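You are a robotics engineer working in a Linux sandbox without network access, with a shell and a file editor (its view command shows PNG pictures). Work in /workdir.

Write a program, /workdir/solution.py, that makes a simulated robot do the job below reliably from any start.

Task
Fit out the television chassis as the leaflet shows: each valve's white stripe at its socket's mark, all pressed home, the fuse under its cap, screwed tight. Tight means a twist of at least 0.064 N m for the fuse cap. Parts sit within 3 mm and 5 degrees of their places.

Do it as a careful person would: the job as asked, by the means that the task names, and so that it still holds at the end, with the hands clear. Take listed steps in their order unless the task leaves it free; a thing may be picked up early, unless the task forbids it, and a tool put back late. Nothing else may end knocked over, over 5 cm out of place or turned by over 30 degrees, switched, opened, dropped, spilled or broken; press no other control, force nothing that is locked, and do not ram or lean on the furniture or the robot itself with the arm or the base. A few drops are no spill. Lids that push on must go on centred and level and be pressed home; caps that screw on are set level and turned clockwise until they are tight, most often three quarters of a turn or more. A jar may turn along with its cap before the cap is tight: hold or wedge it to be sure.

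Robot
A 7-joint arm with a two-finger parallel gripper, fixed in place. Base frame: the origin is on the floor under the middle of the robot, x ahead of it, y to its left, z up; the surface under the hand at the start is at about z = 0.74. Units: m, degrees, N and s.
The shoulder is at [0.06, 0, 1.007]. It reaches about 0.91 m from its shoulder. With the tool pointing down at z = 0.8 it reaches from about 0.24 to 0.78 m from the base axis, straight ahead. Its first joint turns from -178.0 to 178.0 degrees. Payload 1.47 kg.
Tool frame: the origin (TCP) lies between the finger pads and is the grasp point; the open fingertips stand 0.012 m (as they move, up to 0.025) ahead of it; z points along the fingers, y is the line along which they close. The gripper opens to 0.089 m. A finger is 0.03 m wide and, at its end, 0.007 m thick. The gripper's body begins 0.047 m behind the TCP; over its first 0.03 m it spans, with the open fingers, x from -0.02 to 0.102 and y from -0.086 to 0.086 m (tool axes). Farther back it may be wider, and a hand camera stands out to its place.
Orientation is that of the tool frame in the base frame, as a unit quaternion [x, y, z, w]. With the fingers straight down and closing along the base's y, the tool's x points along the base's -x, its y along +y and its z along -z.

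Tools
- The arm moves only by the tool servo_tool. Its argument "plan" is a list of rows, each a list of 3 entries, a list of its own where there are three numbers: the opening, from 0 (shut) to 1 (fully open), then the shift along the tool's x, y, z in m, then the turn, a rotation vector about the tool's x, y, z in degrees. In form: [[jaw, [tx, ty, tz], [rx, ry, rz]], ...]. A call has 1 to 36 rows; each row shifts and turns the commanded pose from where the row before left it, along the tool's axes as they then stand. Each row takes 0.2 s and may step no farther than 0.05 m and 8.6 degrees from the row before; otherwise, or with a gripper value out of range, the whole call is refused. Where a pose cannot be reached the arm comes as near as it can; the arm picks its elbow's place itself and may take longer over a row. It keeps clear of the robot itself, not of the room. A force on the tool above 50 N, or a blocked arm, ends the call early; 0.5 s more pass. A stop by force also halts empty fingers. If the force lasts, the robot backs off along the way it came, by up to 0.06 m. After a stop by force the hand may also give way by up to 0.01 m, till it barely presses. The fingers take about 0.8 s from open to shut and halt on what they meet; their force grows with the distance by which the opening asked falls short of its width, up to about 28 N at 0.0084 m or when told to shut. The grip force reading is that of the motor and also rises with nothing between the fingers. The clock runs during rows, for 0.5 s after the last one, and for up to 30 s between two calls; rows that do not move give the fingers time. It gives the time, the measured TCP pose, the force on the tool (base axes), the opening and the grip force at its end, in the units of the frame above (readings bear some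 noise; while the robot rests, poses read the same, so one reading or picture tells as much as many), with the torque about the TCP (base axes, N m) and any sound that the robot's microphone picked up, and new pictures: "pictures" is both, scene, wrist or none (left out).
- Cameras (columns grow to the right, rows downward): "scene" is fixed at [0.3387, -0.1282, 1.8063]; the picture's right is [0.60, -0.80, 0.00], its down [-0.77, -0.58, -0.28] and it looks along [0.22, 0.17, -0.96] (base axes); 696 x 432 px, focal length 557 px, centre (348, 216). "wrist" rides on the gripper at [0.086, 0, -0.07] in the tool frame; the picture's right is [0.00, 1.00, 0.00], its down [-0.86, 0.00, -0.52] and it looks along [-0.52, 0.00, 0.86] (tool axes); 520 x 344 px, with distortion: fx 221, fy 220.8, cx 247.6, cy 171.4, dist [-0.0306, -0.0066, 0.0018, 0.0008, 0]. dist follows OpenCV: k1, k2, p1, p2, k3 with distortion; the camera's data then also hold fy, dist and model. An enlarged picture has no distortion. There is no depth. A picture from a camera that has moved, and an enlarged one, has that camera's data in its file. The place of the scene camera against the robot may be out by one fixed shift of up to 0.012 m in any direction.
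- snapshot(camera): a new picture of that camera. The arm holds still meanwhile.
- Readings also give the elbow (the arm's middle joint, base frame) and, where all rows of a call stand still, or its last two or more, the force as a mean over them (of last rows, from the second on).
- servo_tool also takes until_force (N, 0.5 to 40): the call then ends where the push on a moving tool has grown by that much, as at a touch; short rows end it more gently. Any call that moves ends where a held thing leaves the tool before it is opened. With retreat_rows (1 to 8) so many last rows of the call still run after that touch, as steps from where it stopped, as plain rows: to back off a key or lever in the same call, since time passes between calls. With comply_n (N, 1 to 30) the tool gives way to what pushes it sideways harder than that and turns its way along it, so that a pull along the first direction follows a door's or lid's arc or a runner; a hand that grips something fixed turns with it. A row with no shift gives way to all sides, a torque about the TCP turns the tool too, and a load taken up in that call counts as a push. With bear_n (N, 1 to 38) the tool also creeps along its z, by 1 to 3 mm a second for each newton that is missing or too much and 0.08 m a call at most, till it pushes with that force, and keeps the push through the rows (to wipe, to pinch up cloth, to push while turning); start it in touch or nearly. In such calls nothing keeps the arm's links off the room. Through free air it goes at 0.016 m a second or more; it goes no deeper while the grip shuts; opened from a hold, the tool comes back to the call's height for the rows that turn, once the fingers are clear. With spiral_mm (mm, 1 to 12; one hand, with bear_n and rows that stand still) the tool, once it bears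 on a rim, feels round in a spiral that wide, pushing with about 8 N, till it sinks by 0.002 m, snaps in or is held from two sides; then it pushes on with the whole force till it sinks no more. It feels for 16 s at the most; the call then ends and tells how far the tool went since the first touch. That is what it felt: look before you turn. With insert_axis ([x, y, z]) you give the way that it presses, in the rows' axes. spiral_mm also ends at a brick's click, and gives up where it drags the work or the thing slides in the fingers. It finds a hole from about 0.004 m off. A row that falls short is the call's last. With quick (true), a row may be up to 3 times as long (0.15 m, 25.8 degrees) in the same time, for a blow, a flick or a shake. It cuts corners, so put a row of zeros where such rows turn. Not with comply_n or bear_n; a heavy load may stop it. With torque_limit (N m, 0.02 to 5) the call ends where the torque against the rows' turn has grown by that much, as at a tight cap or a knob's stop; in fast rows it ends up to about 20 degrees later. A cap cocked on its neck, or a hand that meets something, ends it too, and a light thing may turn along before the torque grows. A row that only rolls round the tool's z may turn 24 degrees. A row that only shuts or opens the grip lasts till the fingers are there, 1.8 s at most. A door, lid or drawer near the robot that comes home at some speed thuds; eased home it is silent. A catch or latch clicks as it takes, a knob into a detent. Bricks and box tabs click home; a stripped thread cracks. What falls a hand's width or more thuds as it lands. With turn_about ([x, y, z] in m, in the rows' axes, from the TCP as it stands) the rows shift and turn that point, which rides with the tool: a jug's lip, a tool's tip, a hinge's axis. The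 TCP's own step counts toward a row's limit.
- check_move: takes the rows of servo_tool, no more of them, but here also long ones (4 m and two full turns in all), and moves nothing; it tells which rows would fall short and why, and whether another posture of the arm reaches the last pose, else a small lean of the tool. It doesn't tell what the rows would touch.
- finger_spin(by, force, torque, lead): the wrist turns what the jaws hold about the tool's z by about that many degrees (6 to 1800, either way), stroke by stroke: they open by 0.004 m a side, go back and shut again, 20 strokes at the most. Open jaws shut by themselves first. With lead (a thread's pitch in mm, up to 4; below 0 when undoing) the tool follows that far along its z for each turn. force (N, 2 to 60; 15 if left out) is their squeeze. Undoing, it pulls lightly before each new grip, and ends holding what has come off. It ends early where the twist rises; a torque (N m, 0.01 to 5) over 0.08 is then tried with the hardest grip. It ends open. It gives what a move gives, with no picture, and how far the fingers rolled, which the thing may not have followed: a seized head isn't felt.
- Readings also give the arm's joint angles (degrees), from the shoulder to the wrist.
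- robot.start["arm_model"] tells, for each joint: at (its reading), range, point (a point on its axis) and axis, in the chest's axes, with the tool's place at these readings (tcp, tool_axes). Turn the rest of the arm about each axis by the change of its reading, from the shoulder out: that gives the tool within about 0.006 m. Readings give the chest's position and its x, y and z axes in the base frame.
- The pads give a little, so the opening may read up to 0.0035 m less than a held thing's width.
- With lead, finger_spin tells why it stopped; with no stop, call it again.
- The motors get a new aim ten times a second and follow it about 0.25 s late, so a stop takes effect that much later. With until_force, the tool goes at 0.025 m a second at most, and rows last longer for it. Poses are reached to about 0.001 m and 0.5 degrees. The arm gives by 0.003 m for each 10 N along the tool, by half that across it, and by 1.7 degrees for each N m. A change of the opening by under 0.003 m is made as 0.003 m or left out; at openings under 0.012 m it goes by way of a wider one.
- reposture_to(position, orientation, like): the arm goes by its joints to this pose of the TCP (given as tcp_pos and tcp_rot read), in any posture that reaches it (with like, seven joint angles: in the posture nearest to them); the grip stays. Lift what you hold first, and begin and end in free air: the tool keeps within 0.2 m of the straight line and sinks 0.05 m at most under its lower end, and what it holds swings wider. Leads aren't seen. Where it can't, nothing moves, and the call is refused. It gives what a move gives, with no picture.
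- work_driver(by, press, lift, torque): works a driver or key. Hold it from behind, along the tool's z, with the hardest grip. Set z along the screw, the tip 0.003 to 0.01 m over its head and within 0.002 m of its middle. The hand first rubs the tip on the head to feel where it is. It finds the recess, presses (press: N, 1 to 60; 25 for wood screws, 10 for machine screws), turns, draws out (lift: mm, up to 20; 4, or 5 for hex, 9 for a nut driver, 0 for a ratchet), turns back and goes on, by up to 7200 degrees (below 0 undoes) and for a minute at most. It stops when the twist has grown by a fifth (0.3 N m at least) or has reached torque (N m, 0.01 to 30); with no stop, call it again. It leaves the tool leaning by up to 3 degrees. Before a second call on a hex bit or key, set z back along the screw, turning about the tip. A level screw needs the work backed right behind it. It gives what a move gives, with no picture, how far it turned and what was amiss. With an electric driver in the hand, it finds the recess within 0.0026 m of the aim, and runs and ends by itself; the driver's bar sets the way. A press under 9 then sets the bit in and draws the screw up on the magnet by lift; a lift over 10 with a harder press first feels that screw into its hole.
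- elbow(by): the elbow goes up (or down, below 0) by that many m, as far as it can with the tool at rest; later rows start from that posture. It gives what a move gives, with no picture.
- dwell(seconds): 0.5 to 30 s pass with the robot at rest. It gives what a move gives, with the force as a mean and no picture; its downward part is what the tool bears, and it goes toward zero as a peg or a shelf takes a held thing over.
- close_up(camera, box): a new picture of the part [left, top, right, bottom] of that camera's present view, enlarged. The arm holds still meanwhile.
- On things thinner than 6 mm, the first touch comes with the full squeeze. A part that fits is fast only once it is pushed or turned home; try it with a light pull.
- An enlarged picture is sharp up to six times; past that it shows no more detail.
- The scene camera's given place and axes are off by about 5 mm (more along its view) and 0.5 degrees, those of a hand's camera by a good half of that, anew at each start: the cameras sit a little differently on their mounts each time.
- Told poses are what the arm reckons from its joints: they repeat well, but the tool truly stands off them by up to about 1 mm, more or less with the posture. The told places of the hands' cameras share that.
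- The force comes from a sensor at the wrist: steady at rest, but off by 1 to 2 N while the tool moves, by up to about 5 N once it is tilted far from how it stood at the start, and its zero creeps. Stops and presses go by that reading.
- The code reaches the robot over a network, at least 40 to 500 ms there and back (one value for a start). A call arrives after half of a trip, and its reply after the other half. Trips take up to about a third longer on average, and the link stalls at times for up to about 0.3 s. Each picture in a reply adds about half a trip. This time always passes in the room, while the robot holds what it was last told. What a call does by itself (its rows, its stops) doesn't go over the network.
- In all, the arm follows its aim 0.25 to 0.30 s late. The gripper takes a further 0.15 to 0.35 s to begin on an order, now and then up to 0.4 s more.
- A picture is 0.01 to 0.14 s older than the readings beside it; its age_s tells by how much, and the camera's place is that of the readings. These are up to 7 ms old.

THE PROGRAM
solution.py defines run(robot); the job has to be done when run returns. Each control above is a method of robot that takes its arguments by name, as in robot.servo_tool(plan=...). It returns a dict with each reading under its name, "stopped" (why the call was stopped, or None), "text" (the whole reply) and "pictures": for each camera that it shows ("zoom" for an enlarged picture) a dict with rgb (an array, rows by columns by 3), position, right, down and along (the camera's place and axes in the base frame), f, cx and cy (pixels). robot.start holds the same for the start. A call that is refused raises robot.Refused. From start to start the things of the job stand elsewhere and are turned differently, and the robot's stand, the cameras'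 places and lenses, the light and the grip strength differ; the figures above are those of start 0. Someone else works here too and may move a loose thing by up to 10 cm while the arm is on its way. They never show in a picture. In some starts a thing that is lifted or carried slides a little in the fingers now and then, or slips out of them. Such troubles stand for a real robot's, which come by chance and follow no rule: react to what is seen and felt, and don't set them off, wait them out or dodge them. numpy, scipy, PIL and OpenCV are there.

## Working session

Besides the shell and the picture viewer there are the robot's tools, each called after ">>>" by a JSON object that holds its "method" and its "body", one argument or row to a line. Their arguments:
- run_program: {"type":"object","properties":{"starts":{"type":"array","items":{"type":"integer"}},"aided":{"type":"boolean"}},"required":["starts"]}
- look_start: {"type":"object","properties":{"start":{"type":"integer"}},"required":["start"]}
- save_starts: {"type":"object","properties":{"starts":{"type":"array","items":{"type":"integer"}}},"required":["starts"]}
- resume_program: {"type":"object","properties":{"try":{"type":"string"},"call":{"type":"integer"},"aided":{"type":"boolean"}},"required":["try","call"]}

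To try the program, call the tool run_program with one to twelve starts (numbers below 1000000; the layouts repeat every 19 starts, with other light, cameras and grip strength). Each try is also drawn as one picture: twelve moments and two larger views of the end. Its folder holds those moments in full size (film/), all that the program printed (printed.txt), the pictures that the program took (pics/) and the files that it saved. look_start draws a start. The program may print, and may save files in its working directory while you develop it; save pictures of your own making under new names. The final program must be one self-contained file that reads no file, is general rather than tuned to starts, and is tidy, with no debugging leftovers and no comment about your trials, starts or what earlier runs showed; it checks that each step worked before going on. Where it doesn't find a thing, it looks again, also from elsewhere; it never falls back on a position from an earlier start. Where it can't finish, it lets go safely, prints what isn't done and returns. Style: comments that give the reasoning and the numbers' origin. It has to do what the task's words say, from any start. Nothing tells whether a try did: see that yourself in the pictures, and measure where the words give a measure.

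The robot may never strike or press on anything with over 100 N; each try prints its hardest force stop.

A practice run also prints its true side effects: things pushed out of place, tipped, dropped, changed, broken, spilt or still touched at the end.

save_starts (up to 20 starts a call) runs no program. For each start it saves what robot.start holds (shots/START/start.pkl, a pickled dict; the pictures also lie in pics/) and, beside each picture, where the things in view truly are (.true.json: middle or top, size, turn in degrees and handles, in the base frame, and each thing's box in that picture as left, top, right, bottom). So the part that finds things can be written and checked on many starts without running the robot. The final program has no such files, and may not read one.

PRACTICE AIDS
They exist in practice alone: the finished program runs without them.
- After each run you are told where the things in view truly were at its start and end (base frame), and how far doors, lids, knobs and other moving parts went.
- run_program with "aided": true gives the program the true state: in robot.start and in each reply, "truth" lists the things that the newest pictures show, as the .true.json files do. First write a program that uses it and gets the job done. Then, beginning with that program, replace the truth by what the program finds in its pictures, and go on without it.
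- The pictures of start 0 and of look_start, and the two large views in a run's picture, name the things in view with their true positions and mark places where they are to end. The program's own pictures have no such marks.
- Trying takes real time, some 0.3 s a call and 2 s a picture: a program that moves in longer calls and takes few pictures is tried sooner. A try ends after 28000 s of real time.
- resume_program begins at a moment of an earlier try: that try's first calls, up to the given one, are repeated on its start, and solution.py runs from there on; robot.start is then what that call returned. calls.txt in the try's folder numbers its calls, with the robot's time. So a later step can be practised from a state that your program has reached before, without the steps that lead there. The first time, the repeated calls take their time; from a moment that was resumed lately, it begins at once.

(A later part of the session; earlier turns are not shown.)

```bash
cd /workdir && ls && wc -l src/*.py && cat build.sh && cat src/10_head.py src/20_model.py
```

```text
build.sh
dev
pics
runs
shots
solution.py
src
start0
  192 src/10_head.py
  296 src/20_model.py
  320 src/30_vision.py
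  339 src/40_bench.py
  190 src/50_space.py
  256 src/60_plan.py
 1593 total
#!/bin/sh
cd /workdir; cat src/*.py > dev/sol.py
"""Fit out the television chassis in the order of its leaflet.

The program keeps a model of the bench: every fixture and part is a rigid shape with a pose.
Poses come from the wrist camera alone, by fitting the shapes' edges to several pictures.
Grasps and paths are checked against that model. Each part is looked at, picked up, looked at
in the hand, pressed home by force readings, and looked at again. A part that cannot go
straight to its place is first set down in a better pose.

Lengths are in metres and angles in degrees, except in the shape tables, which are in mm.
"""
import functools
import itertools

import cv2
import numpy as np
from scipy.ndimage import binary_dilation
from scipy.spatial.transform import Rotation

MM = 1e-3
X, Y, Z = np.eye(3)


class Trouble(Exception):
    """A step did not work. The caller lets go safely, looks again and tries anew."""


# ---------------------------------------------------------------------------------------------
# Geometry
# ---------------------------------------------------------------------------------------------

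def norm(v):
    return np.linalg.norm(v, axis=-1)


def unit(v):
    v = np.asarray(v, float)
    return v / np.maximum(norm(v), 1e-12)[..., None]


def dot(a, b):
    return np.einsum("...i,...i->...", a, b)


def cross(a, b):
    """Like np.cross, but several times faster on small arrays."""
    a, b = np.asarray(a), np.asarray(b)
    return a[..., [1, 2, 0]] * b[..., [2, 0, 1]] - a[..., [2, 0, 1]] * b[..., [1, 2, 0]]


def rotation(vector):
    """Rotation matrices of rotation vectors (radians)."""
    vector = np.asarray(vector, float)
    return Rotation.from_rotvec(vector.reshape(-1, 3)).as_matrix().reshape(vector.shape + (3,))


def rotation_vector(R):
    return Rotation.from_matrix(R.reshape(-1, 3, 3)).as_rotvec().reshape(R.shape[:-1])


def turn(axis, degrees):
    return rotation(np.radians(degrees)[..., None] * axis)


def swing(a, b):
    """The shortest rotation that takes the direction a to b."""
    return rotation(unit(cross(a, b)) * np.radians(angle(a, b))[..., None])


def angle(a, b):
    return np.degrees(np.arccos(np.clip(dot(unit(a), unit(b)), -1, 1)))


def azimuth(v):
    return np.degrees(np.arctan2(v[..., 1], v[..., 0]))


def heading(degrees):
    return turn(Z, degrees)[..., 0]


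def wrap(degrees):
    return (degrees + 180) % 360 - 180


def grid(*axes):
    """All combinations of the values, one to a row."""
    return np.stack(np.meshgrid(*axes, indexing="ij"), -1).reshape(-1, len(axes))


def pose(R, p):
    """4 x 4 poses from rotations and positions; batches broadcast."""
    R, p = np.asarray(R), np.asarray(p)
    T = np.zeros(np.broadcast_shapes(R.shape[:-2], p.shape[:-1]) + (4, 4))
    T[..., :3, :3], T[..., :3, 3], T[..., 3, 3] = R, p, 1
    return T


def shift(p):
    return pose(np.eye(3), p)


def inverse(T):
    R = np.swapaxes(T[..., :3, :3], -1, -2)
    return pose(R, -(R @ T[..., :3, 3:])[..., 0])


def apply(T, points):
    """Points (n, 3) under poses (..., 4, 4), giving (..., n, 3)."""
    return np.atleast_2d(points) @ np.swapaxes(T[..., :3, :3], -1, -2) + T[..., None, :3, 3]


def nudge(T, move, spin, about):
    """The pose T turned by the rotation vector spin about a point, then moved."""
    R = rotation(spin)
    return pose(R, about + move - R @ about) @ T


class Solids:
    """A set of boxes and cylinders; each is a pose, three half sizes and a flag for round."""

    def __init__(self, poses, half, round_):
        self.poses = np.reshape(poses, (-1, 4, 4))
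        self.half = np.reshape(half, (-1, 3))
        self.round = np.asarray(round_, bool)

    @staticmethod
    def join(sets):
        return Solids(*(np.concatenate(column) for column in
                        zip(*((s.poses, s.half, s.round) for s in sets))))

    def placed(self, T):
        return Solids(T @ self.poses, self.half, self.round)

    def only(self, keep):
        return Solids(self.poses[keep], self.half[keep], self.round[keep])

    def outlines(self):
        """Sixteen points round each solid, whose hull encloses it."""
        octagon = heading(np.arange(22.5, 360, 45)) * 1.08
        ring = np.where(self.round[:, None, None], octagon, np.sign(octagon))
        return apply(self.poses, np.concatenate([ring - Z, ring + Z], 1) * self.half[:, None])

    def skin(self, spacing):
        """Points all over the surfaces."""
        found = []
        for T, half, round_ in zip(self.poses, self.half, self.round):
            cube = grid(*(np.linspace(-1, 1, int(2 * h / spacing) + 2) for h in half))
            cube = cube[np.abs(cube).max(1) == 1]
            if round_:
                cube[:, :2] = unit(cube[:, :2]) * np.abs(cube[:, :2]).max(1, keepdims=True)
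            found.append(apply(T, cube * half))
        return np.concatenate(found)

    def distances(self, points):
        """Signed distance of each point (n, 3) from each solid, as (solids, n)."""
        local = np.abs(apply(inverse(self.poses), points))
        over = local - self.half[:, None]
        over[self.round, :, :2] = (np.hypot(local[self.round, :, 0], local[self.round, :, 1])
                                   - self.half[self.round, :1])[..., None] * [1, 0] - [0, 1]
        outside = np.maximum(over, 0)
        deepest = np.maximum(np.maximum(over[..., 0], over[..., 1]), over[..., 2])
        return np.sqrt(dot(outside, outside)) + np.minimum(deepest, 0)

    def near(self, points, radius):
        return self.only(self.distances(points).min(1) < radius)

    def hide(self, points, eye, own=False):
        """Which points a solid hides from the eye. Solids are shrunk by 1 mm so that they do
        not hide their own faces. A shape's own solids only enclose it, so one that holds the
        point is looked through."""
        if not len(points) or not len(self.half):
            return np.zeros(len(points), bool)
        half = np.maximum(self.half - MM, 0.2 * MM)[:, None]
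        back = inverse(self.poses)
        start = apply(back, points)
        ray = apply(back, eye) - start + 1e-12
        ends = (-half - start) / ray, (half - start) / ray
        enter, leave = np.minimum(*ends).max(-1), np.maximum(*ends).min(-1)
        a, b = dot(ray[..., :2], ray[..., :2]), dot(ray[..., :2], start[..., :2])
        c = dot(start[..., :2], start[..., :2]) - half[..., 0] ** 2
        root = np.sqrt(np.maximum(b * b - a * c, 0))
        enter = np.where(self.round[:, None], np.maximum(enter, (-b - root) / a), enter)
        leave = np.where(self.round[:, None], np.minimum(leave, (-b + root) / a), leave)
        return ((0 < (enter if own else leave)) & (enter < leave) & (enter < 1)).any(0)

    def top(self, points, floor):
        """Height of the highest upright solid over each point, or floor where there is none."""
        local = np.abs(apply(inverse(self.poses), points))
        over = (local[..., :2] <= self.half[:, None, :2]).all(-1)
        return np.where(over, (self.poses[:, 2, 3] + self.half[:, 2])[:, None], floor).max(0)


# ---------------------------------------------------------------------------------------------
# The kit: colours and shapes
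# ---------------------------------------------------------------------------------------------

# Mean and spread of log(red / green), log(blue / green) and log brightness, measured in
# pictures against the chassis's grey and the light nearby, so that cast and shadows drop out.
# Shiny surfaces have several rows, as they mirror lamp, room or mat.
COLOURS = (
    ("table", (0.06, -0.075, 0.05), (0.022, 0.022, 0.15)),
    ("mat", (-0.29, -0.11, -0.65), (0.04, 0.03, 0.25)),
    ("wood", (0.20, -0.22, -0.03), (0.04, 0.05, 0.18)),
    ("chassis", (0.0, 0.0, 0.08), (0.012, 0.015, 0.15)),
    ("metal", (0.0, 0.095, 0.50), (0.025, 0.022, 0.30)),
    ("metal", (0.03, 0.075, 0.12), (0.028, 0.04, 0.18)),
    ("metal", (-0.07, 0.01, -0.35), (0.06, 0.04, 0.20)),
    ("mirror", (0.0, 0.09, -0.46), (0.025, 0.07, 0.20)),
    ("mirror", (-0.03, 0.11, -0.05), (0.02, 0.028, 0.36)),
    ("glass", (0.0, 0.07, -0.69), (0.028, 0.046, 0.37)),
    ("glass", (0.02, -0.04, -0.52), (0.03, 0.05, 0.36)),
    ("black", (0.02, 0.08, -0.85), (0.03, 0.04, 0.35)),
    ("brown", (0.45, -0.22, -0.57), (0.08, 0.11, 0.30)),
    ("red", (1.0, 0.02, -0.55), (0.18, 0.05, 0.25)),
    ("blue", (-0.29, 0.62, -0.33), (0.07, 0.08, 0.20)),
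    ("cream", (0.07, -0.14, 0.33), (0.02, 0.025, 0.20)),
    ("gold", (0.23, -0.52, -0.12), (0.05, 0.09, 0.30)),
    ("white", (0.03, 0.02, 0.35), (0.025, 0.025, 0.20)),
)
COLOUR_NAMES = list(dict.fromkeys(row[0] for row in COLOURS))
GROUNDS = 4  # the first four colours are what parts lie on


class Shape:
    """A rigid shape as the camera and the planner need it. Built in mm, kept in m.

    edges:  point, tangent, the normals of the two faces that meet there, and whether the edge
            is sharp (seen whenever one face is) or smooth (seen only as part of the outline)
    paint:  point, normal, area and colour of patches of the surface
    solids: boxes and cylinders that enclose it
    """
    FACETS = 32  # round things as 32-gons are true to 0.1 mm

    def __init__(self, spacing=4):
        self.spacing = spacing
        self.edges, self.paint = np.zeros((0, 13)), np.zeros((0, 8))
        self.solids = Solids([], [], [])

    def add_edges(self, points, tangent, face, other_face, sharp):
        columns = np.broadcast_arrays(points * MM, tangent, face, other_face)
        rows = np.concatenate(columns, -1).reshape(-1, 12)
        self.edges = np.r_[self.edges, np.c_[rows, np.full(len(rows), sharp)]]

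    def add_paint(self, points, normal, area, colour):
        rows = np.concatenate(np.broadcast_arrays(points * MM, normal), -1).reshape(-1, 6)
        extra = [area / len(rows), COLOUR_NAMES.index(colour)]
        self.paint = np.r_[self.paint, np.c_[rows, np.tile(extra, (len(rows), 1))]]

    def between(self, a, b, spacing):
        count = max(1, round(float(norm(np.subtract(b, a))) / spacing))
        return np.linspace(a, b, 2 * count + 1)[1::2]

    def solid(self, low, high, round_=False):
        low, high = np.array(low) * MM, np.array(high) * MM
        self.solids = Solids.join([self.solids,
                                   Solids(shift((low + high) / 2), abs(high - low) / 2, [round_])])
        return self

    def rod(self, radius, bottom, top, at=(0, 0)):
        return self.solid((at[0] - radius, at[1] - radius, bottom),
                          (at[0] + radius, at[1] + radius, top), True)

    def lathe(self, *profile, at=(0, 0)):
        """A surface of revolution. The profile runs outward and upward; each entry is radius,
        height, whether that ring is sharp, and the colour from there to the next ring."""
        def revolve(r, z, count, phase=0.0):
            return heading((np.arange(count) + phase) * 360 / count) * r + z * Z

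        centre = np.array([*at, 0])
        rings = np.array([entry[:2] for entry in profile], float)
        slopes = unit(np.diff(rings, axis=0))
        normals = np.c_[slopes[:, 1], -slopes[:, 0]]
        for k, (r, z, sharp, colour) in enumerate(profile):
            count = int(np.clip(2 * np.pi * r / 2.5, 12, self.FACETS))
            if r > 0 and sharp is not None:
                sides = normals[max(k - 1, 0)], normals[min(k, len(normals) - 1)]
                self.add_edges(centre + revolve(r, z, count), cross(Z, revolve(1, 0, count)),
                               revolve(*sides[0], count), revolve(*sides[1], count), sharp)
            if k == len(normals):
                break
            length = norm(rings[k + 1] - rings[k])
            if abs(slopes[k, 1]) > 0.3 and length > 2.5:
                for r, z in self.between(rings[k], rings[k + 1], self.spacing):
                    self.add_edges(centre + revolve(r, z, self.FACETS),
                                   revolve(*slopes[k], self.FACETS),
                                   revolve(*normals[k], self.FACETS, -0.5),
                                   revolve(*normals[k], self.FACETS, 0.5), False)
            if colour:
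                bands = self.between(rings[k], rings[k + 1], 2 * self.spacing)
                for n, (r, z) in enumerate(bands):
                    count = 10 if r > 6 else 5
                    self.add_paint(centre + revolve(r, z, count, n / 2),
                                   revolve(*normals[k], count, n / 2),
                                   2 * np.pi * r * length / len(bands), colour)
        return self

    def ring(self, radius, height, at=(0, 0)):
        """A circle drawn on a face that looks up."""
        return self.lathe((radius, height, True, None), (0, height, None, None), at=at)

    def label(self, low, high, height):
        """A rectangle drawn on a face that looks up."""
        corners = [np.array([x, y, height]) for x, y in
                   (low, (high[0], low[1]), high, (low[0], high[1]))]
        for a, b in zip(corners, corners[1:] + corners[:1]):
            self.add_edges(self.between(a, b, 2), unit(b - a), Z, Z, True)
        return self

    def box(self, low, high, colour=None, bevel=0.0, sharp=True):
        """A box; the outline of a bevelled one lies a little inside its corners."""
        centre, half = np.add(low, high) / 2, np.subtract(high, low) / 2
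        for along, u, v in ((X, Y, Z), (Y, Z, X), (Z, X, Y)):
            for a, b in itertools.product((u, -u), (v, -v)):
                middle, reach = centre + (a + b) * (half - 0.2 * bevel), along * (half - bevel)
                self.add_edges(self.between(middle - reach, middle + reach, self.spacing),
                               along, a, b, sharp)
            spots = [self.between(-w * half, w * half, 2 * self.spacing) for w in (u, v)]
            for face in (along, -along) if colour else ():
                self.add_paint(centre + face * half + spots[0][:, None] + spots[1], face,
                               4 * (u @ half) * (v @ half), colour)
        return self.solid(low, high)


def valve(base, radius, shoulder, top):
    """A valve; height 0 is the underside of its base, below which the spigot reaches 12 mm."""
    glass = [(13.5, 21, None, "glass"), (radius, 28, False, "glass")] if radius > 15 else \
        [(radius, 21, None, "glass")]
    return (Shape()
            .lathe((0, 0, None, None), (14.3, 0, True, base), (14.3, 20, True, None),
                   (13.5, 21, None, None))
            .lathe(*glass, (radius - 0.2, shoulder, False, "mirror"),
                   (0.82 * radius, top - 3.4, False, "mirror"),
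                   (0.4 * radius, top, False, "mirror"), (0, top, None, None))
            .rod(4, -12, 0).rod(14.5, 0, 21).rod(radius, 25 if radius > 15 else 21, top - 3)
            .rod(0.8 * radius, top - 3, top))


def cup(colour, radius, height, chamfer, bore, hole=0):
    """A cap or can, open below, perhaps with a hole in its top."""
    return (Shape(min(4, height / 6))
            .lathe((0, 0, None, None), (bore, 0, True, colour), (radius, 0, True, colour),
                   (radius, height - chamfer, False, colour),
                   (radius - chamfer, height, True, colour), (hole, height, True, None))
            .rod(radius, 0, height))


def selector():
    shape = Shape(3).box((-7, -14, 0), (7, 14, 20), "blue", 2, False)
    for pin in ((0, -8), (0, 8)):
        shape.rod(2, -10, 0, pin).lathe((0, -10, None, None), (1.2, -10, False, None),
                                        (2, -8.8, False, "gold"), (2, 0, None, None), at=pin)
    return shape


class Kind:
    """A kind of part.

    span:    heights on its axis between which the fingers may hold it
    width:   what the closed fingers then measure
    mouth:   how far above its home it first meets its seat
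    push:    the force that seats it (N): a fifth or more above that at which it snaps in
    """

    def __init__(self, name, shape, count, span, width, mouth, push):
        self.name, self.shape, self.count, self.push = name, shape, count, push
        self.span, self.width, self.mouth = np.array(span) * MM, width * MM, mouth * MM
        solids = shape.solids
        self.bottom = (solids.poses[:, 2, 3] - solids.half[:, 2]).min()
        self.top = (solids.poses[:, 2, 3] + solids.half[:, 2]).max()
        self.middle = (self.bottom + self.top) / 2 * Z
        self.size = np.hypot((self.top - self.bottom) / 2, solids.half[:, :2].max())


# Sizes are measured in close-ups; heights of seats and snap forces by touch.
TALL = Kind("tall valve", valve("brown", 14.5, 68, 77), 2, (2, 68), 29, 12, 27)
SHORT = Kind("short valve", valve("black", 13.5, 46, 55), 4, (2, 46), 28.5, 12, 27)
FAT = Kind("fat valve", valve("red", 19, 68, 77.5).rod(4, 77, 86).lathe(
    (4, 78, None, "white"), (4, 86, True, "white"), (0, 86, None, None)), 1, (28, 68), 38, 12, 27)
CAN = Kind("screening can", cup("metal", 18.7, 73, 1.6, 18, hole=7.8), 4, (2, 71), 38, 66, 20)
TOP_CAP = Kind("top cap", cup("white", 9, 16, 1, 5.2), 1, (0, 14.5), 18, 9.3, 15)
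FUSE_CAP = Kind("fuse cap", cup("red", 10.9, 22, 0.7, 8.2), 1, (0, 20.5), 22, 15, 3)
KNOB = Kind("knob", Shape(3).lathe(
    (0, 0, None, None), (3.5, 0, True, "cream"), (15, 0, True, "cream"),
    (15, 16, False, "cream"), (14.2, 17, True, "cream"), (7, 19.5, True, "gold"),
    (0, 19.5, None, None)).rod(15, 0, 17).rod(10, 17, 19), 2, (0, 16), 30, 14, 22)
FUSE = Kind("fuse", Shape(2).lathe(
    (0, 0, None, "white"), (3.15, 0, True, "white"), (3.15, 32, True, "white"),
    (0, 32, None, None)).rod(3.15, 0, 32), 1, (0, 32), 6.3, 22, 4)
SELECTOR = Kind("voltage selector", selector(), 1, (1.5, 18.5), 28, 10, 22)
VALVES = (TALL, FAT, SHORT)
KINDS = (*VALVES, CAN, TOP_CAP, FUSE_CAP, KNOB, FUSE, SELECTOR)

# The chassis's frame: the middle of its top, x toward the back row, so that the marks lie
# toward -x of their sockets. Seats are (x, y, height of the seated part's underside).
SEATS = {
    TALL: [(66, -145, 12), (66, -79, 12)],
    FAT: [(66, 7, 12)],
    SHORT: [(-2, y, 12) for y in (-145, -79, -11, 57)],
    CAN: [(-2, y, 1.5) for y in (-145, -79, -11, 57)],
    TOP_CAP: [(66, 7, 88.9)],
    SELECTOR: [(-66, 57, 11)],
    FUSE: [(-55, 132, 1)],
    FUSE_CAP: [(-55, 132, 15.3)],
    KNOB: [(-66, -138, 3.5), (-66, -63, 3.5)],
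}
CHASSIS_HEIGHT, MAT_HEIGHT, WOOD_HEIGHT = 37 * MM, 8 * MM, 14 * MM
RACK_HOLES = grid((-95, -31, 33, 97), (-35, 35), [0])
RACK_LEDGES = grid((-63, 1, 65), (-45, 45), [0])  # free flat places near an edge
CHASSIS_LEDGES = [(-76, -100, 0), (-76, -20, 0), (-76, 10, 0), (-76, 97, 0), (-35, -150, 0)]
FUSE_HOLES = grid((-31, 31), [0], [-14])  # the block has one; which end is not known beforehand


def chassis_shape():
    shape = Shape(15).box((-95, -167, -37), (95, 167, 0), bevel=2.5, sharp=False)
    shape.box((35, 82, 0), (75, 157, 57.5)).solid((20, 97, 0), (90, 142, 50))  # transformer
    shape.spacing = 4
    for kind, colour in ((TALL, "brown"), (FAT, "red"), (SHORT, "black")):
        for x, y, _ in SEATS[kind]:
            shape.rod(16, 0, 12, (x, y)).lathe(
                (16.1, 0, True, colour), (16.1, 11, False, None), (15, 12, None, colour),
                (5.5, 12, None, None), at=(x, y))
            shape.label((x - 15, y - 1.7), (x - 10.6, y + 1.7), 12.2)
            shape.label((x - 27.5, y - 1.6), (x - 19.4, y + 1.6), 0.2)
    x, y, _ = SEATS[SELECTOR][0]
    shape.box((x - 11, y - 18, 0), (x + 11, y + 18, 11))
    shape.ring(2.3, 11, (x, y - 8)).ring(2.3, 11, (x, y + 8))
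    at = SEATS[FUSE][0][:2]
    shape.rod(11, 0, 17, at).rod(7.3, 17, 23, at).ring(3.55, 20.8, at).lathe(
        (11, 0, True, "black"), (11, 15.8, False, "black"), (7.3, 15.8, None, None), at=at)
    for x, y, _ in SEATS[KNOB]:
        shape.rod(8, 0, 3, (x, y)).rod(3, 3, 17, (x, y)).lathe(
            (3, 4, None, None), (3, 14, None, None), at=(x, y))
    for x, y in grid((-88, -40, 32), (-158, -110, -45, 25, 85)):
        shape.add_paint(np.array([x, y, 0]), Z, 800, "chassis")
    return shape


def rack_shape():
    shape = Shape(10).box((-125, -65, -14), (125, 65, 0))
    for hole in RACK_HOLES:
        shape.ring(10.25, 0, hole[:2])
    return shape


CHASSIS, RACK = chassis_shape(), rack_shape()
MAT = Shape(20).box((-135, -365, -8), (135, 365, 0))
BLOCK = Shape(6).box((-50, -23, -14), (50, 23, 0))
TABLE = Shape().solid((-450, -1200, -100), (800, 1200, 0))
# The leaflet is an A3 board on a wedge. Its frame: the middle of its lower edge, x up along the board.
LEAFLET = Shape(15).box((0, -210, -3), (300, 210, 0)).solid((0, -210, -250), (300, 210, 0))
LEAFLET_SLOPE = 60
LEAFLET_CORNERS = np.array([(x, y, z) for x, z in ((0, 0), (300, 0), (95, -165))
                            for y in (-212, 212)]) * MM


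class Body:
    """A shape at a pose. For a part, kind is set, and seat once it has been put there."""

    def __init__(self, shape, T, kind=None):
        self.shape, self.T, self.kind = shape, T, kind
        self.seat, self.rating = None, 0

    @property
    def axis(self):
        return self.T[:3, 2]

    @property
    def middle(self):
        return apply(self.T, self.kind.middle if self.kind else np.zeros(3))[0]

    @property
    def solids(self):
        return self.shape.solids.placed(self.T)

    def flipped(self):
        """The same part with its ends exchanged."""
        centre = np.average(self.shape.paint[:, 2], weights=self.shape.paint[:, 6])
        return part_at(self.kind, self.T @ pose(turn(Y, 180), 2 * centre * Z))


def part_at(kind, T):
    return Body(kind.shape, T, kind)


def solids_of(bodies):
    return Solids.join([TABLE.solids.only([])] + [body.solids for body in bodies])
```

```bash
cd /workdir && cat src/30_vision.py
```

```text
# ---------------------------------------------------------------------------------------------
# Seeing: pictures, and shapes fitted to them
# ---------------------------------------------------------------------------------------------

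class Optics:
    """What all pictures share: the error of the camera's mount (a shift and a rotation vector
    in the camera's axes), the hue of the chassis's grey, the colours against that, and the
    bodies that carry each ground colour, once they are known."""

    def __init__(self):
        self.mount = np.zeros(6)
        self.grey = np.zeros(2)
        self.colours = np.array([row[1:] for row in COLOURS], np.float32)
        self.grounds = {}


class View:
    """An enlarged (and so undistorted) wrist picture; in_front holds the hand's own solids."""

    def __init__(self, picture, optics, in_front):
        self.optics, self.in_front = optics, in_front
        self.size = np.array(np.shape(picture["rgb"])[1::-1]) // 2 * 2
        self.rgb = np.asarray(picture["rgb"])[:self.size[1], :self.size[0]]
        self.f = picture["f"]
        self.centre = np.array([picture["cx"], picture["cy"]]) - 0.5  # pixel centres are whole
        self.told_eye = np.array(picture["position"])
        self.told_axes = np.array([picture["right"], picture["down"], picture["along"]])
        self.contrast = self.shares = None
        self.remount()
        self.ignore([])

    def remount(self):
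        self.eye = self.told_eye + self.optics.mount[:3] @ self.told_axes
        self.axes = rotation(self.optics.mount[3:]).T @ self.told_axes

    def project(self, points):
        local = (points - self.eye) @ self.axes.T
        return self.centre + self.f * local[..., :2] / np.maximum(local[..., 2:], MM)

    def on_plane(self, pixels, height):
        ray = np.c_[(pixels - self.centre) / self.f, np.ones(len(pixels))] @ self.axes
        return self.eye + ray * (height - self.eye[2]) / np.minimum(ray[:, 2:], -0.01)

    def shows(self, points, border=3):
        pixels = self.project(points)
        return ((pixels > border) & (pixels < self.size - border)).all(-1)

    def sample(self, image, pixels):
        """Values of an image of this view's size at pixels (rows, columns, 2)."""
        return cv2.remap(image, pixels.astype(np.float32), None, cv2.INTER_LINEAR,
                         borderMode=cv2.BORDER_REPLICATE)

    def gradients(self):
        """Products gxx, gxy, gyy of the colour's gradient against the brightness nearby, in
        units of a weak edge: three times the grain, or 2 % a pixel. The offset of 20 keeps the
        grain of dark parts from counting."""
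        if self.contrast is None:
            image = cv2.GaussianBlur(self.rgb.astype(np.float32), (0, 0), 0.9)
            level = cv2.blur(cv2.blur(image, (9, 9)), (9, 9)) + 20
            gx, gy = (cv2.Sobel(image, -1, *order, scale=1 / 8) / level
                      for order in ((1, 0), (0, 1)))
            products = np.dstack([dot(gx, gx), dot(gx, gy), dot(gy, gy)])
            grain = np.median(products[::4, ::4, 0] + products[::4, ::4, 2])
            self.contrast = products / np.float32(max(9 * grain, 0.02 ** 2))
        return self.contrast

    def hues(self):
        """log(red / green), log(blue / green) and log brightness, at half the resolution."""
        small = cv2.resize(self.rgb.astype(np.float32), None, fx=0.5, fy=0.5,
                           interpolation=cv2.INTER_AREA)
        r, g, b = np.moveaxis(np.log(cv2.GaussianBlur(small, (0, 0), 0.6) + 4), -1, 0)
        grey = self.optics.grey
        return np.dstack([r - g - grey[0], b - g - grey[1], (r + g + b) / 3]).astype(np.float32)

    def cover(self, outlines):
        """A half-resolution mask of where the hulls of these sets of points show."""
        mask = np.zeros(self.size[::-1] // 2, np.uint8)
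        for outline in outlines:
            if ((outline - self.eye) @ self.axes[2]).max() > 0.02:
                corners = np.clip(self.project(outline) / 2, -5000, 5000).astype(np.int32)
                cv2.fillConvexPoly(mask, cv2.convexHull(corners), 1)
        return mask > 0

    def possible_grounds(self):
        """For each ground colour, a mask of where it may show, with two pixels to spare."""
        masks = [np.ones(self.size[::-1] // 2, bool)] * GROUNDS
        for name, bodies in self.optics.grounds.items():
            mask = self.cover(body.solids.outlines()[0] for body in bodies)
            masks[COLOUR_NAMES.index(name)] = binary_dilation(mask, iterations=2)
            if name == "mat":
                masks[COLOUR_NAMES.index("table")] = binary_dilation(~mask, iterations=2)
        return masks

    def features(self, possible):
        """The hues, with brightness taken against the light that falls on the ground nearby."""
        hues = self.hues()
        light = weight = 0
        for (mean, spread), where in zip(self.optics.colours[:GROUNDS], possible):
            off = (hues[..., :2] - mean[:2]) / spread[:2]
            match = np.exp(-dot(off, off) / 4) * where + np.float32(1e-4)
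            light, weight = light + match * (hues[..., 2] - mean[2]), weight + match
        blur = 0.1 * self.f / 2 / 4  # a tenth of a radian: some 3 cm on the bench
        both = cv2.resize(np.dstack([light, weight]), None, fx=0.25, fy=0.25,
                          interpolation=cv2.INTER_AREA)
        both = cv2.resize(cv2.GaussianBlur(both, (0, 0), blur), hues.shape[1::-1])
        hues[..., 2] -= both[..., 0] / both[..., 1]
        return hues

    def colour_shares(self):
        """For each pixel and colour, its chance (0 to 255). A part's colour competes only with
        the ground's, since parts share their colours; a ground colour competes with all."""
        if self.shares is None:
            possible = self.possible_grounds()
            features = self.features(possible)
            likely = np.zeros(features.shape[:2] + (len(COLOUR_NAMES),), np.float32)
            for (name, *_), (mean, spread) in zip(COLOURS, self.optics.colours):
                off = (features - mean) / spread
                density = (1 + dot(off, off) / 6) ** -4.5 / spread.prod()  # Student's t
                likely[..., COLOUR_NAMES.index(name)] += density
            likely[..., :GROUNDS] *= np.dstack(possible)
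            rivals = likely + likely[..., :GROUNDS].sum(-1, keepdims=True) + 12  # 12: any colour
            rivals[..., :GROUNDS] = likely.sum(-1, keepdims=True) + 12
            self.shares = (255 * likely / rivals).astype(np.uint8)
        return self.shares

    def cells(self, points):
        """Row and column of points in the half-resolution images."""
        pixels = ((self.project(points) + 0.5) / 2).astype(int)
        pixels = np.clip(pixels, 0, self.size // 2 - 1)
        return pixels[..., 1], pixels[..., 0]

    def ignore(self, outlines):
        """Let the colours of known things, and of the hand, not count in a search."""
        self.counts = ~self.cover([*outlines, *self.in_front.outlines()])

    def sees(self, points, solids):
        """Which points lie in the picture with nothing in front of them."""
        seen = self.shows(points)
        if seen.any():
            solids = Solids.join([solids, self.in_front])
            centre = points[seen].mean(0)
            radius = norm(points[seen] - centre).max() + 0.02
            solids = solids.near(np.linspace(centre, self.eye, 12), radius)
            seen[seen] = ~solids.hide(points[seen], self.eye)
        return seen


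COARSE = (4, 3, 3, 2, 2, 1.5, 1, 1, 0.7, 0.5)  # search widths (mm) from a guess some 5 mm off
FINE = (1.5, 1, 1, 0.7, 0.5, 0.4, 0.3, 0.3)
FLAT = np.eye(6)[[0, 1, 5]]  # motions of a thing that stays on its level
LEVEL = np.eye(6)[[0, 1, 2, 5]]
UPRIGHT = np.eye(6)[:3]


def visible_edges(body, view, others):
    """Indices of the body's edge points that the view shows."""
    edges, eye = body.shape.edges, apply(inverse(body.T), view.eye)[0]
    rays = unit(eye - edges[:, :3])
    first, second = dot(rays, edges[:, 6:9]), dot(rays, edges[:, 9:12])
    drawn = np.where(edges[:, 12] > 0, np.maximum(first, second) > 0.1, first * second < 0)
    chosen = np.flatnonzero(drawn & (np.abs(dot(rays, edges[:, 3:6])) < 0.95))
    chosen = chosen[view.sees(apply(body.T, edges[chosen, :3]), others)]
    if len(body.shape.solids.half) > 1:
        chosen = chosen[~body.shape.solids.hide(edges[chosen, :3], eye, own=True)]
    return chosen


def match_edges(body, view, chosen, spread):
    """Search the picture across each edge point for an edge that runs the same way.

    Returns the points, the directions searched, the offsets found along them and their
    support (0 to 1). Edges near the expected place count more, by a bell of that spread.
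    """
    edges = body.shape.edges[chosen]
    points = apply(body.T, edges[:, :3])
    tangents = edges[:, 3:6] @ body.T[:3, :3].T
    across = unit(cross(points - view.eye, tangents))
    pixels = view.project(points)
    normal = unit(view.project(points + 0.1 * MM * tangents) - pixels)[:, ::-1] * [-1, 1]
    scale = dot(view.project(points + 0.1 * MM * across) - pixels, normal) / (0.1 * MM)
    spread = np.maximum(spread * np.abs(scale), 0.7)[:, None]  # now in pixels
    reach = int(min(2.5 * spread.max() + 2, 45))
    steps = np.arange(-reach, reach + 1.0)
    g = view.sample(view.gradients(), pixels[:, None] + steps[:, None] * normal[:, None])
    nx, ny = normal[:, :1], normal[:, 1:]
    power = np.maximum(g[..., 0] * nx * nx + 2 * g[..., 1] * nx * ny + g[..., 2] * ny * ny, 0)
    strength = np.sqrt(power)
    aligned = np.maximum(power - 3 * (g[..., 0] + g[..., 2] - power), 0)[:, 1:-1]
    before, here, after = strength[:, :-2], strength[:, 1:-1], strength[:, 2:]
    peak = (here > before) & (here >= after)
    where = steps[1:-1] + peak * (after - before) / np.maximum(4 * here - 2 * (before + after), 1e-6)
    weight = peak * aligned / (aligned + 1) * np.exp(-0.5 * (where / spread) ** 2)
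    pull = weight * np.sqrt(here)  # between two edges, lean toward the stronger
    offsets = dot(pull, where) / (pull.sum(1) + 1e-9) / scale
    return points, across, offsets, weight.max(1)


def fit(body, views, others, spreads, free=None, with_mount=False):
    """Move the body till its edges lie on those of the pictures, from coarse to fine (mm).

    free: rows (move, spin) that span the motions allowed; all six if left out.
    with_mount: also correct the camera's mount, which needs views from all round.
    """
    free = np.eye(6) if free is None else np.array(free, float)
    count = len(free) + 6 * with_mount
    arm = max(0.015, body.shape.solids.half.max())
    damping = 0.3 * np.r_[free ** 2 @ np.repeat([1, arm ** 2], 3), np.repeat([0.03, 0.002], 3)]
    for step, spread in enumerate(spreads):
        if step % 3 == 0:
            chosen = [visible_edges(body, view, others) for view in views]
        normal, pull = np.diag(damping[:count]), np.zeros(count)
        for view, indices in zip(views, chosen):
            if len(indices):
                points, across, offsets, weights = match_edges(body, view, indices, spread * MM)
                J = np.c_[across, cross(points - body.middle, across)] @ free.T
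                if with_mount:
                    J = np.c_[J, -across @ view.axes.T,
                              -cross(points - view.eye, across) @ view.axes.T]
                normal += (J.T * weights) @ J
                pull += (J.T * weights) @ offsets
        # Soft matches pull only part of the way, so each step is lengthened.
        change = 1.4 * np.linalg.solve(normal, pull)
        motion = change[:len(free)] @ free
        body.T = nudge(body.T, motion[:3], motion[3:], body.middle)
        if with_mount:
            views[0].optics.mount += change[-6:]
            for view in views:
                view.remount()
    return body


def edge_support(body, views, others, spread=0.5):
    """The support of every edge point that the views show."""
    found = [match_edges(body, view, chosen, spread * MM)[3] for view in views
             for chosen in [visible_edges(body, view, others)] if len(chosen)]
    return np.concatenate(found) if found else np.zeros(1)


def find_stripe(valve_, views, others):
    """The angle by which a standing valve's stripe lies off its -x, and how far round the base
    from the camera it was seen; None if no view shows it.

    The stripe is 14 degrees wide and at least half as bright again as the base on both sides.
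    A millimetre across the view makes 4 degrees, so the valve is refitted in each view alone.
    """
    normals = heading(np.arange(360.0) + 180)
    points = 14.6 * MM * normals + np.arange(5, 17, 2)[:, None, None] * MM * Z
    found = []
    for view in views:
        toward = view.eye - valve_.T[:3, 3]
        across = np.r_[unit(cross(Z, toward)), 0, 0, 0]
        T = fit(part_at(valve_.kind, valve_.T), [view], others, FINE, [across]).T
        spots = apply(T, points.reshape(-1, 3))
        seen = view.sees(spots, others).reshape(-1, 360).mean(0) > 0.6
        green = view.sample(view.rgb[..., 1], view.project(spots).reshape(-1, 360, 2))
        level = np.log(np.median(green, axis=0) + 8)
        rise = np.roll(level, -3) - np.roll(level, 3)
        aside = angle(normals @ T[:3, :3].T, toward * [1, 1, 0])
        score = np.minimum(np.roll(rise, 7), -np.roll(rise, -7))
        score *= np.roll(seen, 10) * np.roll(seen, -10) * (aside < 62)
        if score.max() > 0.3 and angle(toward, Z) > 20:
            span = score.argmax() + np.arange(-13, 14)
            bright = level[span % 360] - max(level[span[[0, -1]] % 360])
            bright = np.clip(bright / bright.max(), 0.25, 0.75) - 0.25
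            found.append((aside[score.argmax()], wrap(np.average(span, weights=bright))))
    return min(found)[::-1] if found else None


def colour_match(shape, poses, views):
    """For each pose, the share of the shape's picture that has the right colour, less a part
    for such colour 4 mm outside its outline. Patches that do not count weigh a
    little against it, so that a glimpse is not taken for a match."""
    paint, edges = shape.paint, shape.edges[::len(shape.edges) // 130 * 2 + 1]
    colours = paint[:, 7].astype(int)
    outward, own = edges[:, 6:9] + edges[:, 9:12], np.unique(colours)
    centres = apply(poses, paint[:, :3].mean(0))[:, 0]
    sums = np.zeros((4, len(poses)))

    def add(row, which, points, weights, values):
        points = (poses[which, :3, :3] @ points[..., None])[..., 0] + poses[which, :3, 3]
        cells = view.cells(points)
        counts = view.counts[cells] * view.shows(points)
        sums[row] += np.bincount(which, weights * counts * values(cells) / 255, len(poses))
        sums[row + 1] += np.bincount(which, weights * (0.15 + 0.85 * counts), len(poses))

    for view in views:
        shown = np.flatnonzero(view.shows(centres, 10))
        for some in np.array_split(shown, len(shown) // 3000 + 1) if len(shown) else ():
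            shares = view.colour_shares()
            toward = (unit(view.eye - centres[some])[:, None] @ poses[some, :3, :3])[:, 0]
            facing = toward @ paint[:, 3:6].T
            rows, spots = np.nonzero(facing > 0.25)
            add(0, some[rows], paint[spots, :3], facing[rows, spots] * paint[spots, 6],
                lambda cells: shares[(*cells, colours[spots])])
            rows, spots = np.nonzero((toward @ edges[:, 6:9].T) * (toward @ edges[:, 9:12].T) < 0.04)
            aside = cross(cross(toward[rows], outward[spots]), toward[rows])
            add(2, some[rows], edges[spots, :3] + 4 * MM * unit(aside), 1,
                lambda cells: shares[cells][:, own].max(1))
    inside, outside = sums[::2] / np.maximum(sums[1::2], 1e-9)
    return inside * (1 - 0.7 * outside)


def mosaic(views, points, colours, unseen=0.0):
    """How far each point looks like one of the colours, as a mean over the views."""
    numbers = [COLOUR_NAMES.index(colour) for colour in colours]
    total, count = np.full(len(points), 1e-9 * unseen), np.full(len(points), 1e-9)
    for view in views:
        shown = np.flatnonzero(view.shows(points))
        shown = shown[view.counts[view.cells(points[shown])]]
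        shares = view.colour_shares()[view.cells(points[shown])]
        total[shown] += np.minimum(shares[:, numbers].sum(1) / 255, 1)
        count[shown] += 1
    return total / count


def median_hue(views, points):
    return np.median(np.concatenate([view.hues()[view.cells(points[view.shows(points)])][:, :2]
                                     for view in views]), axis=0)
```

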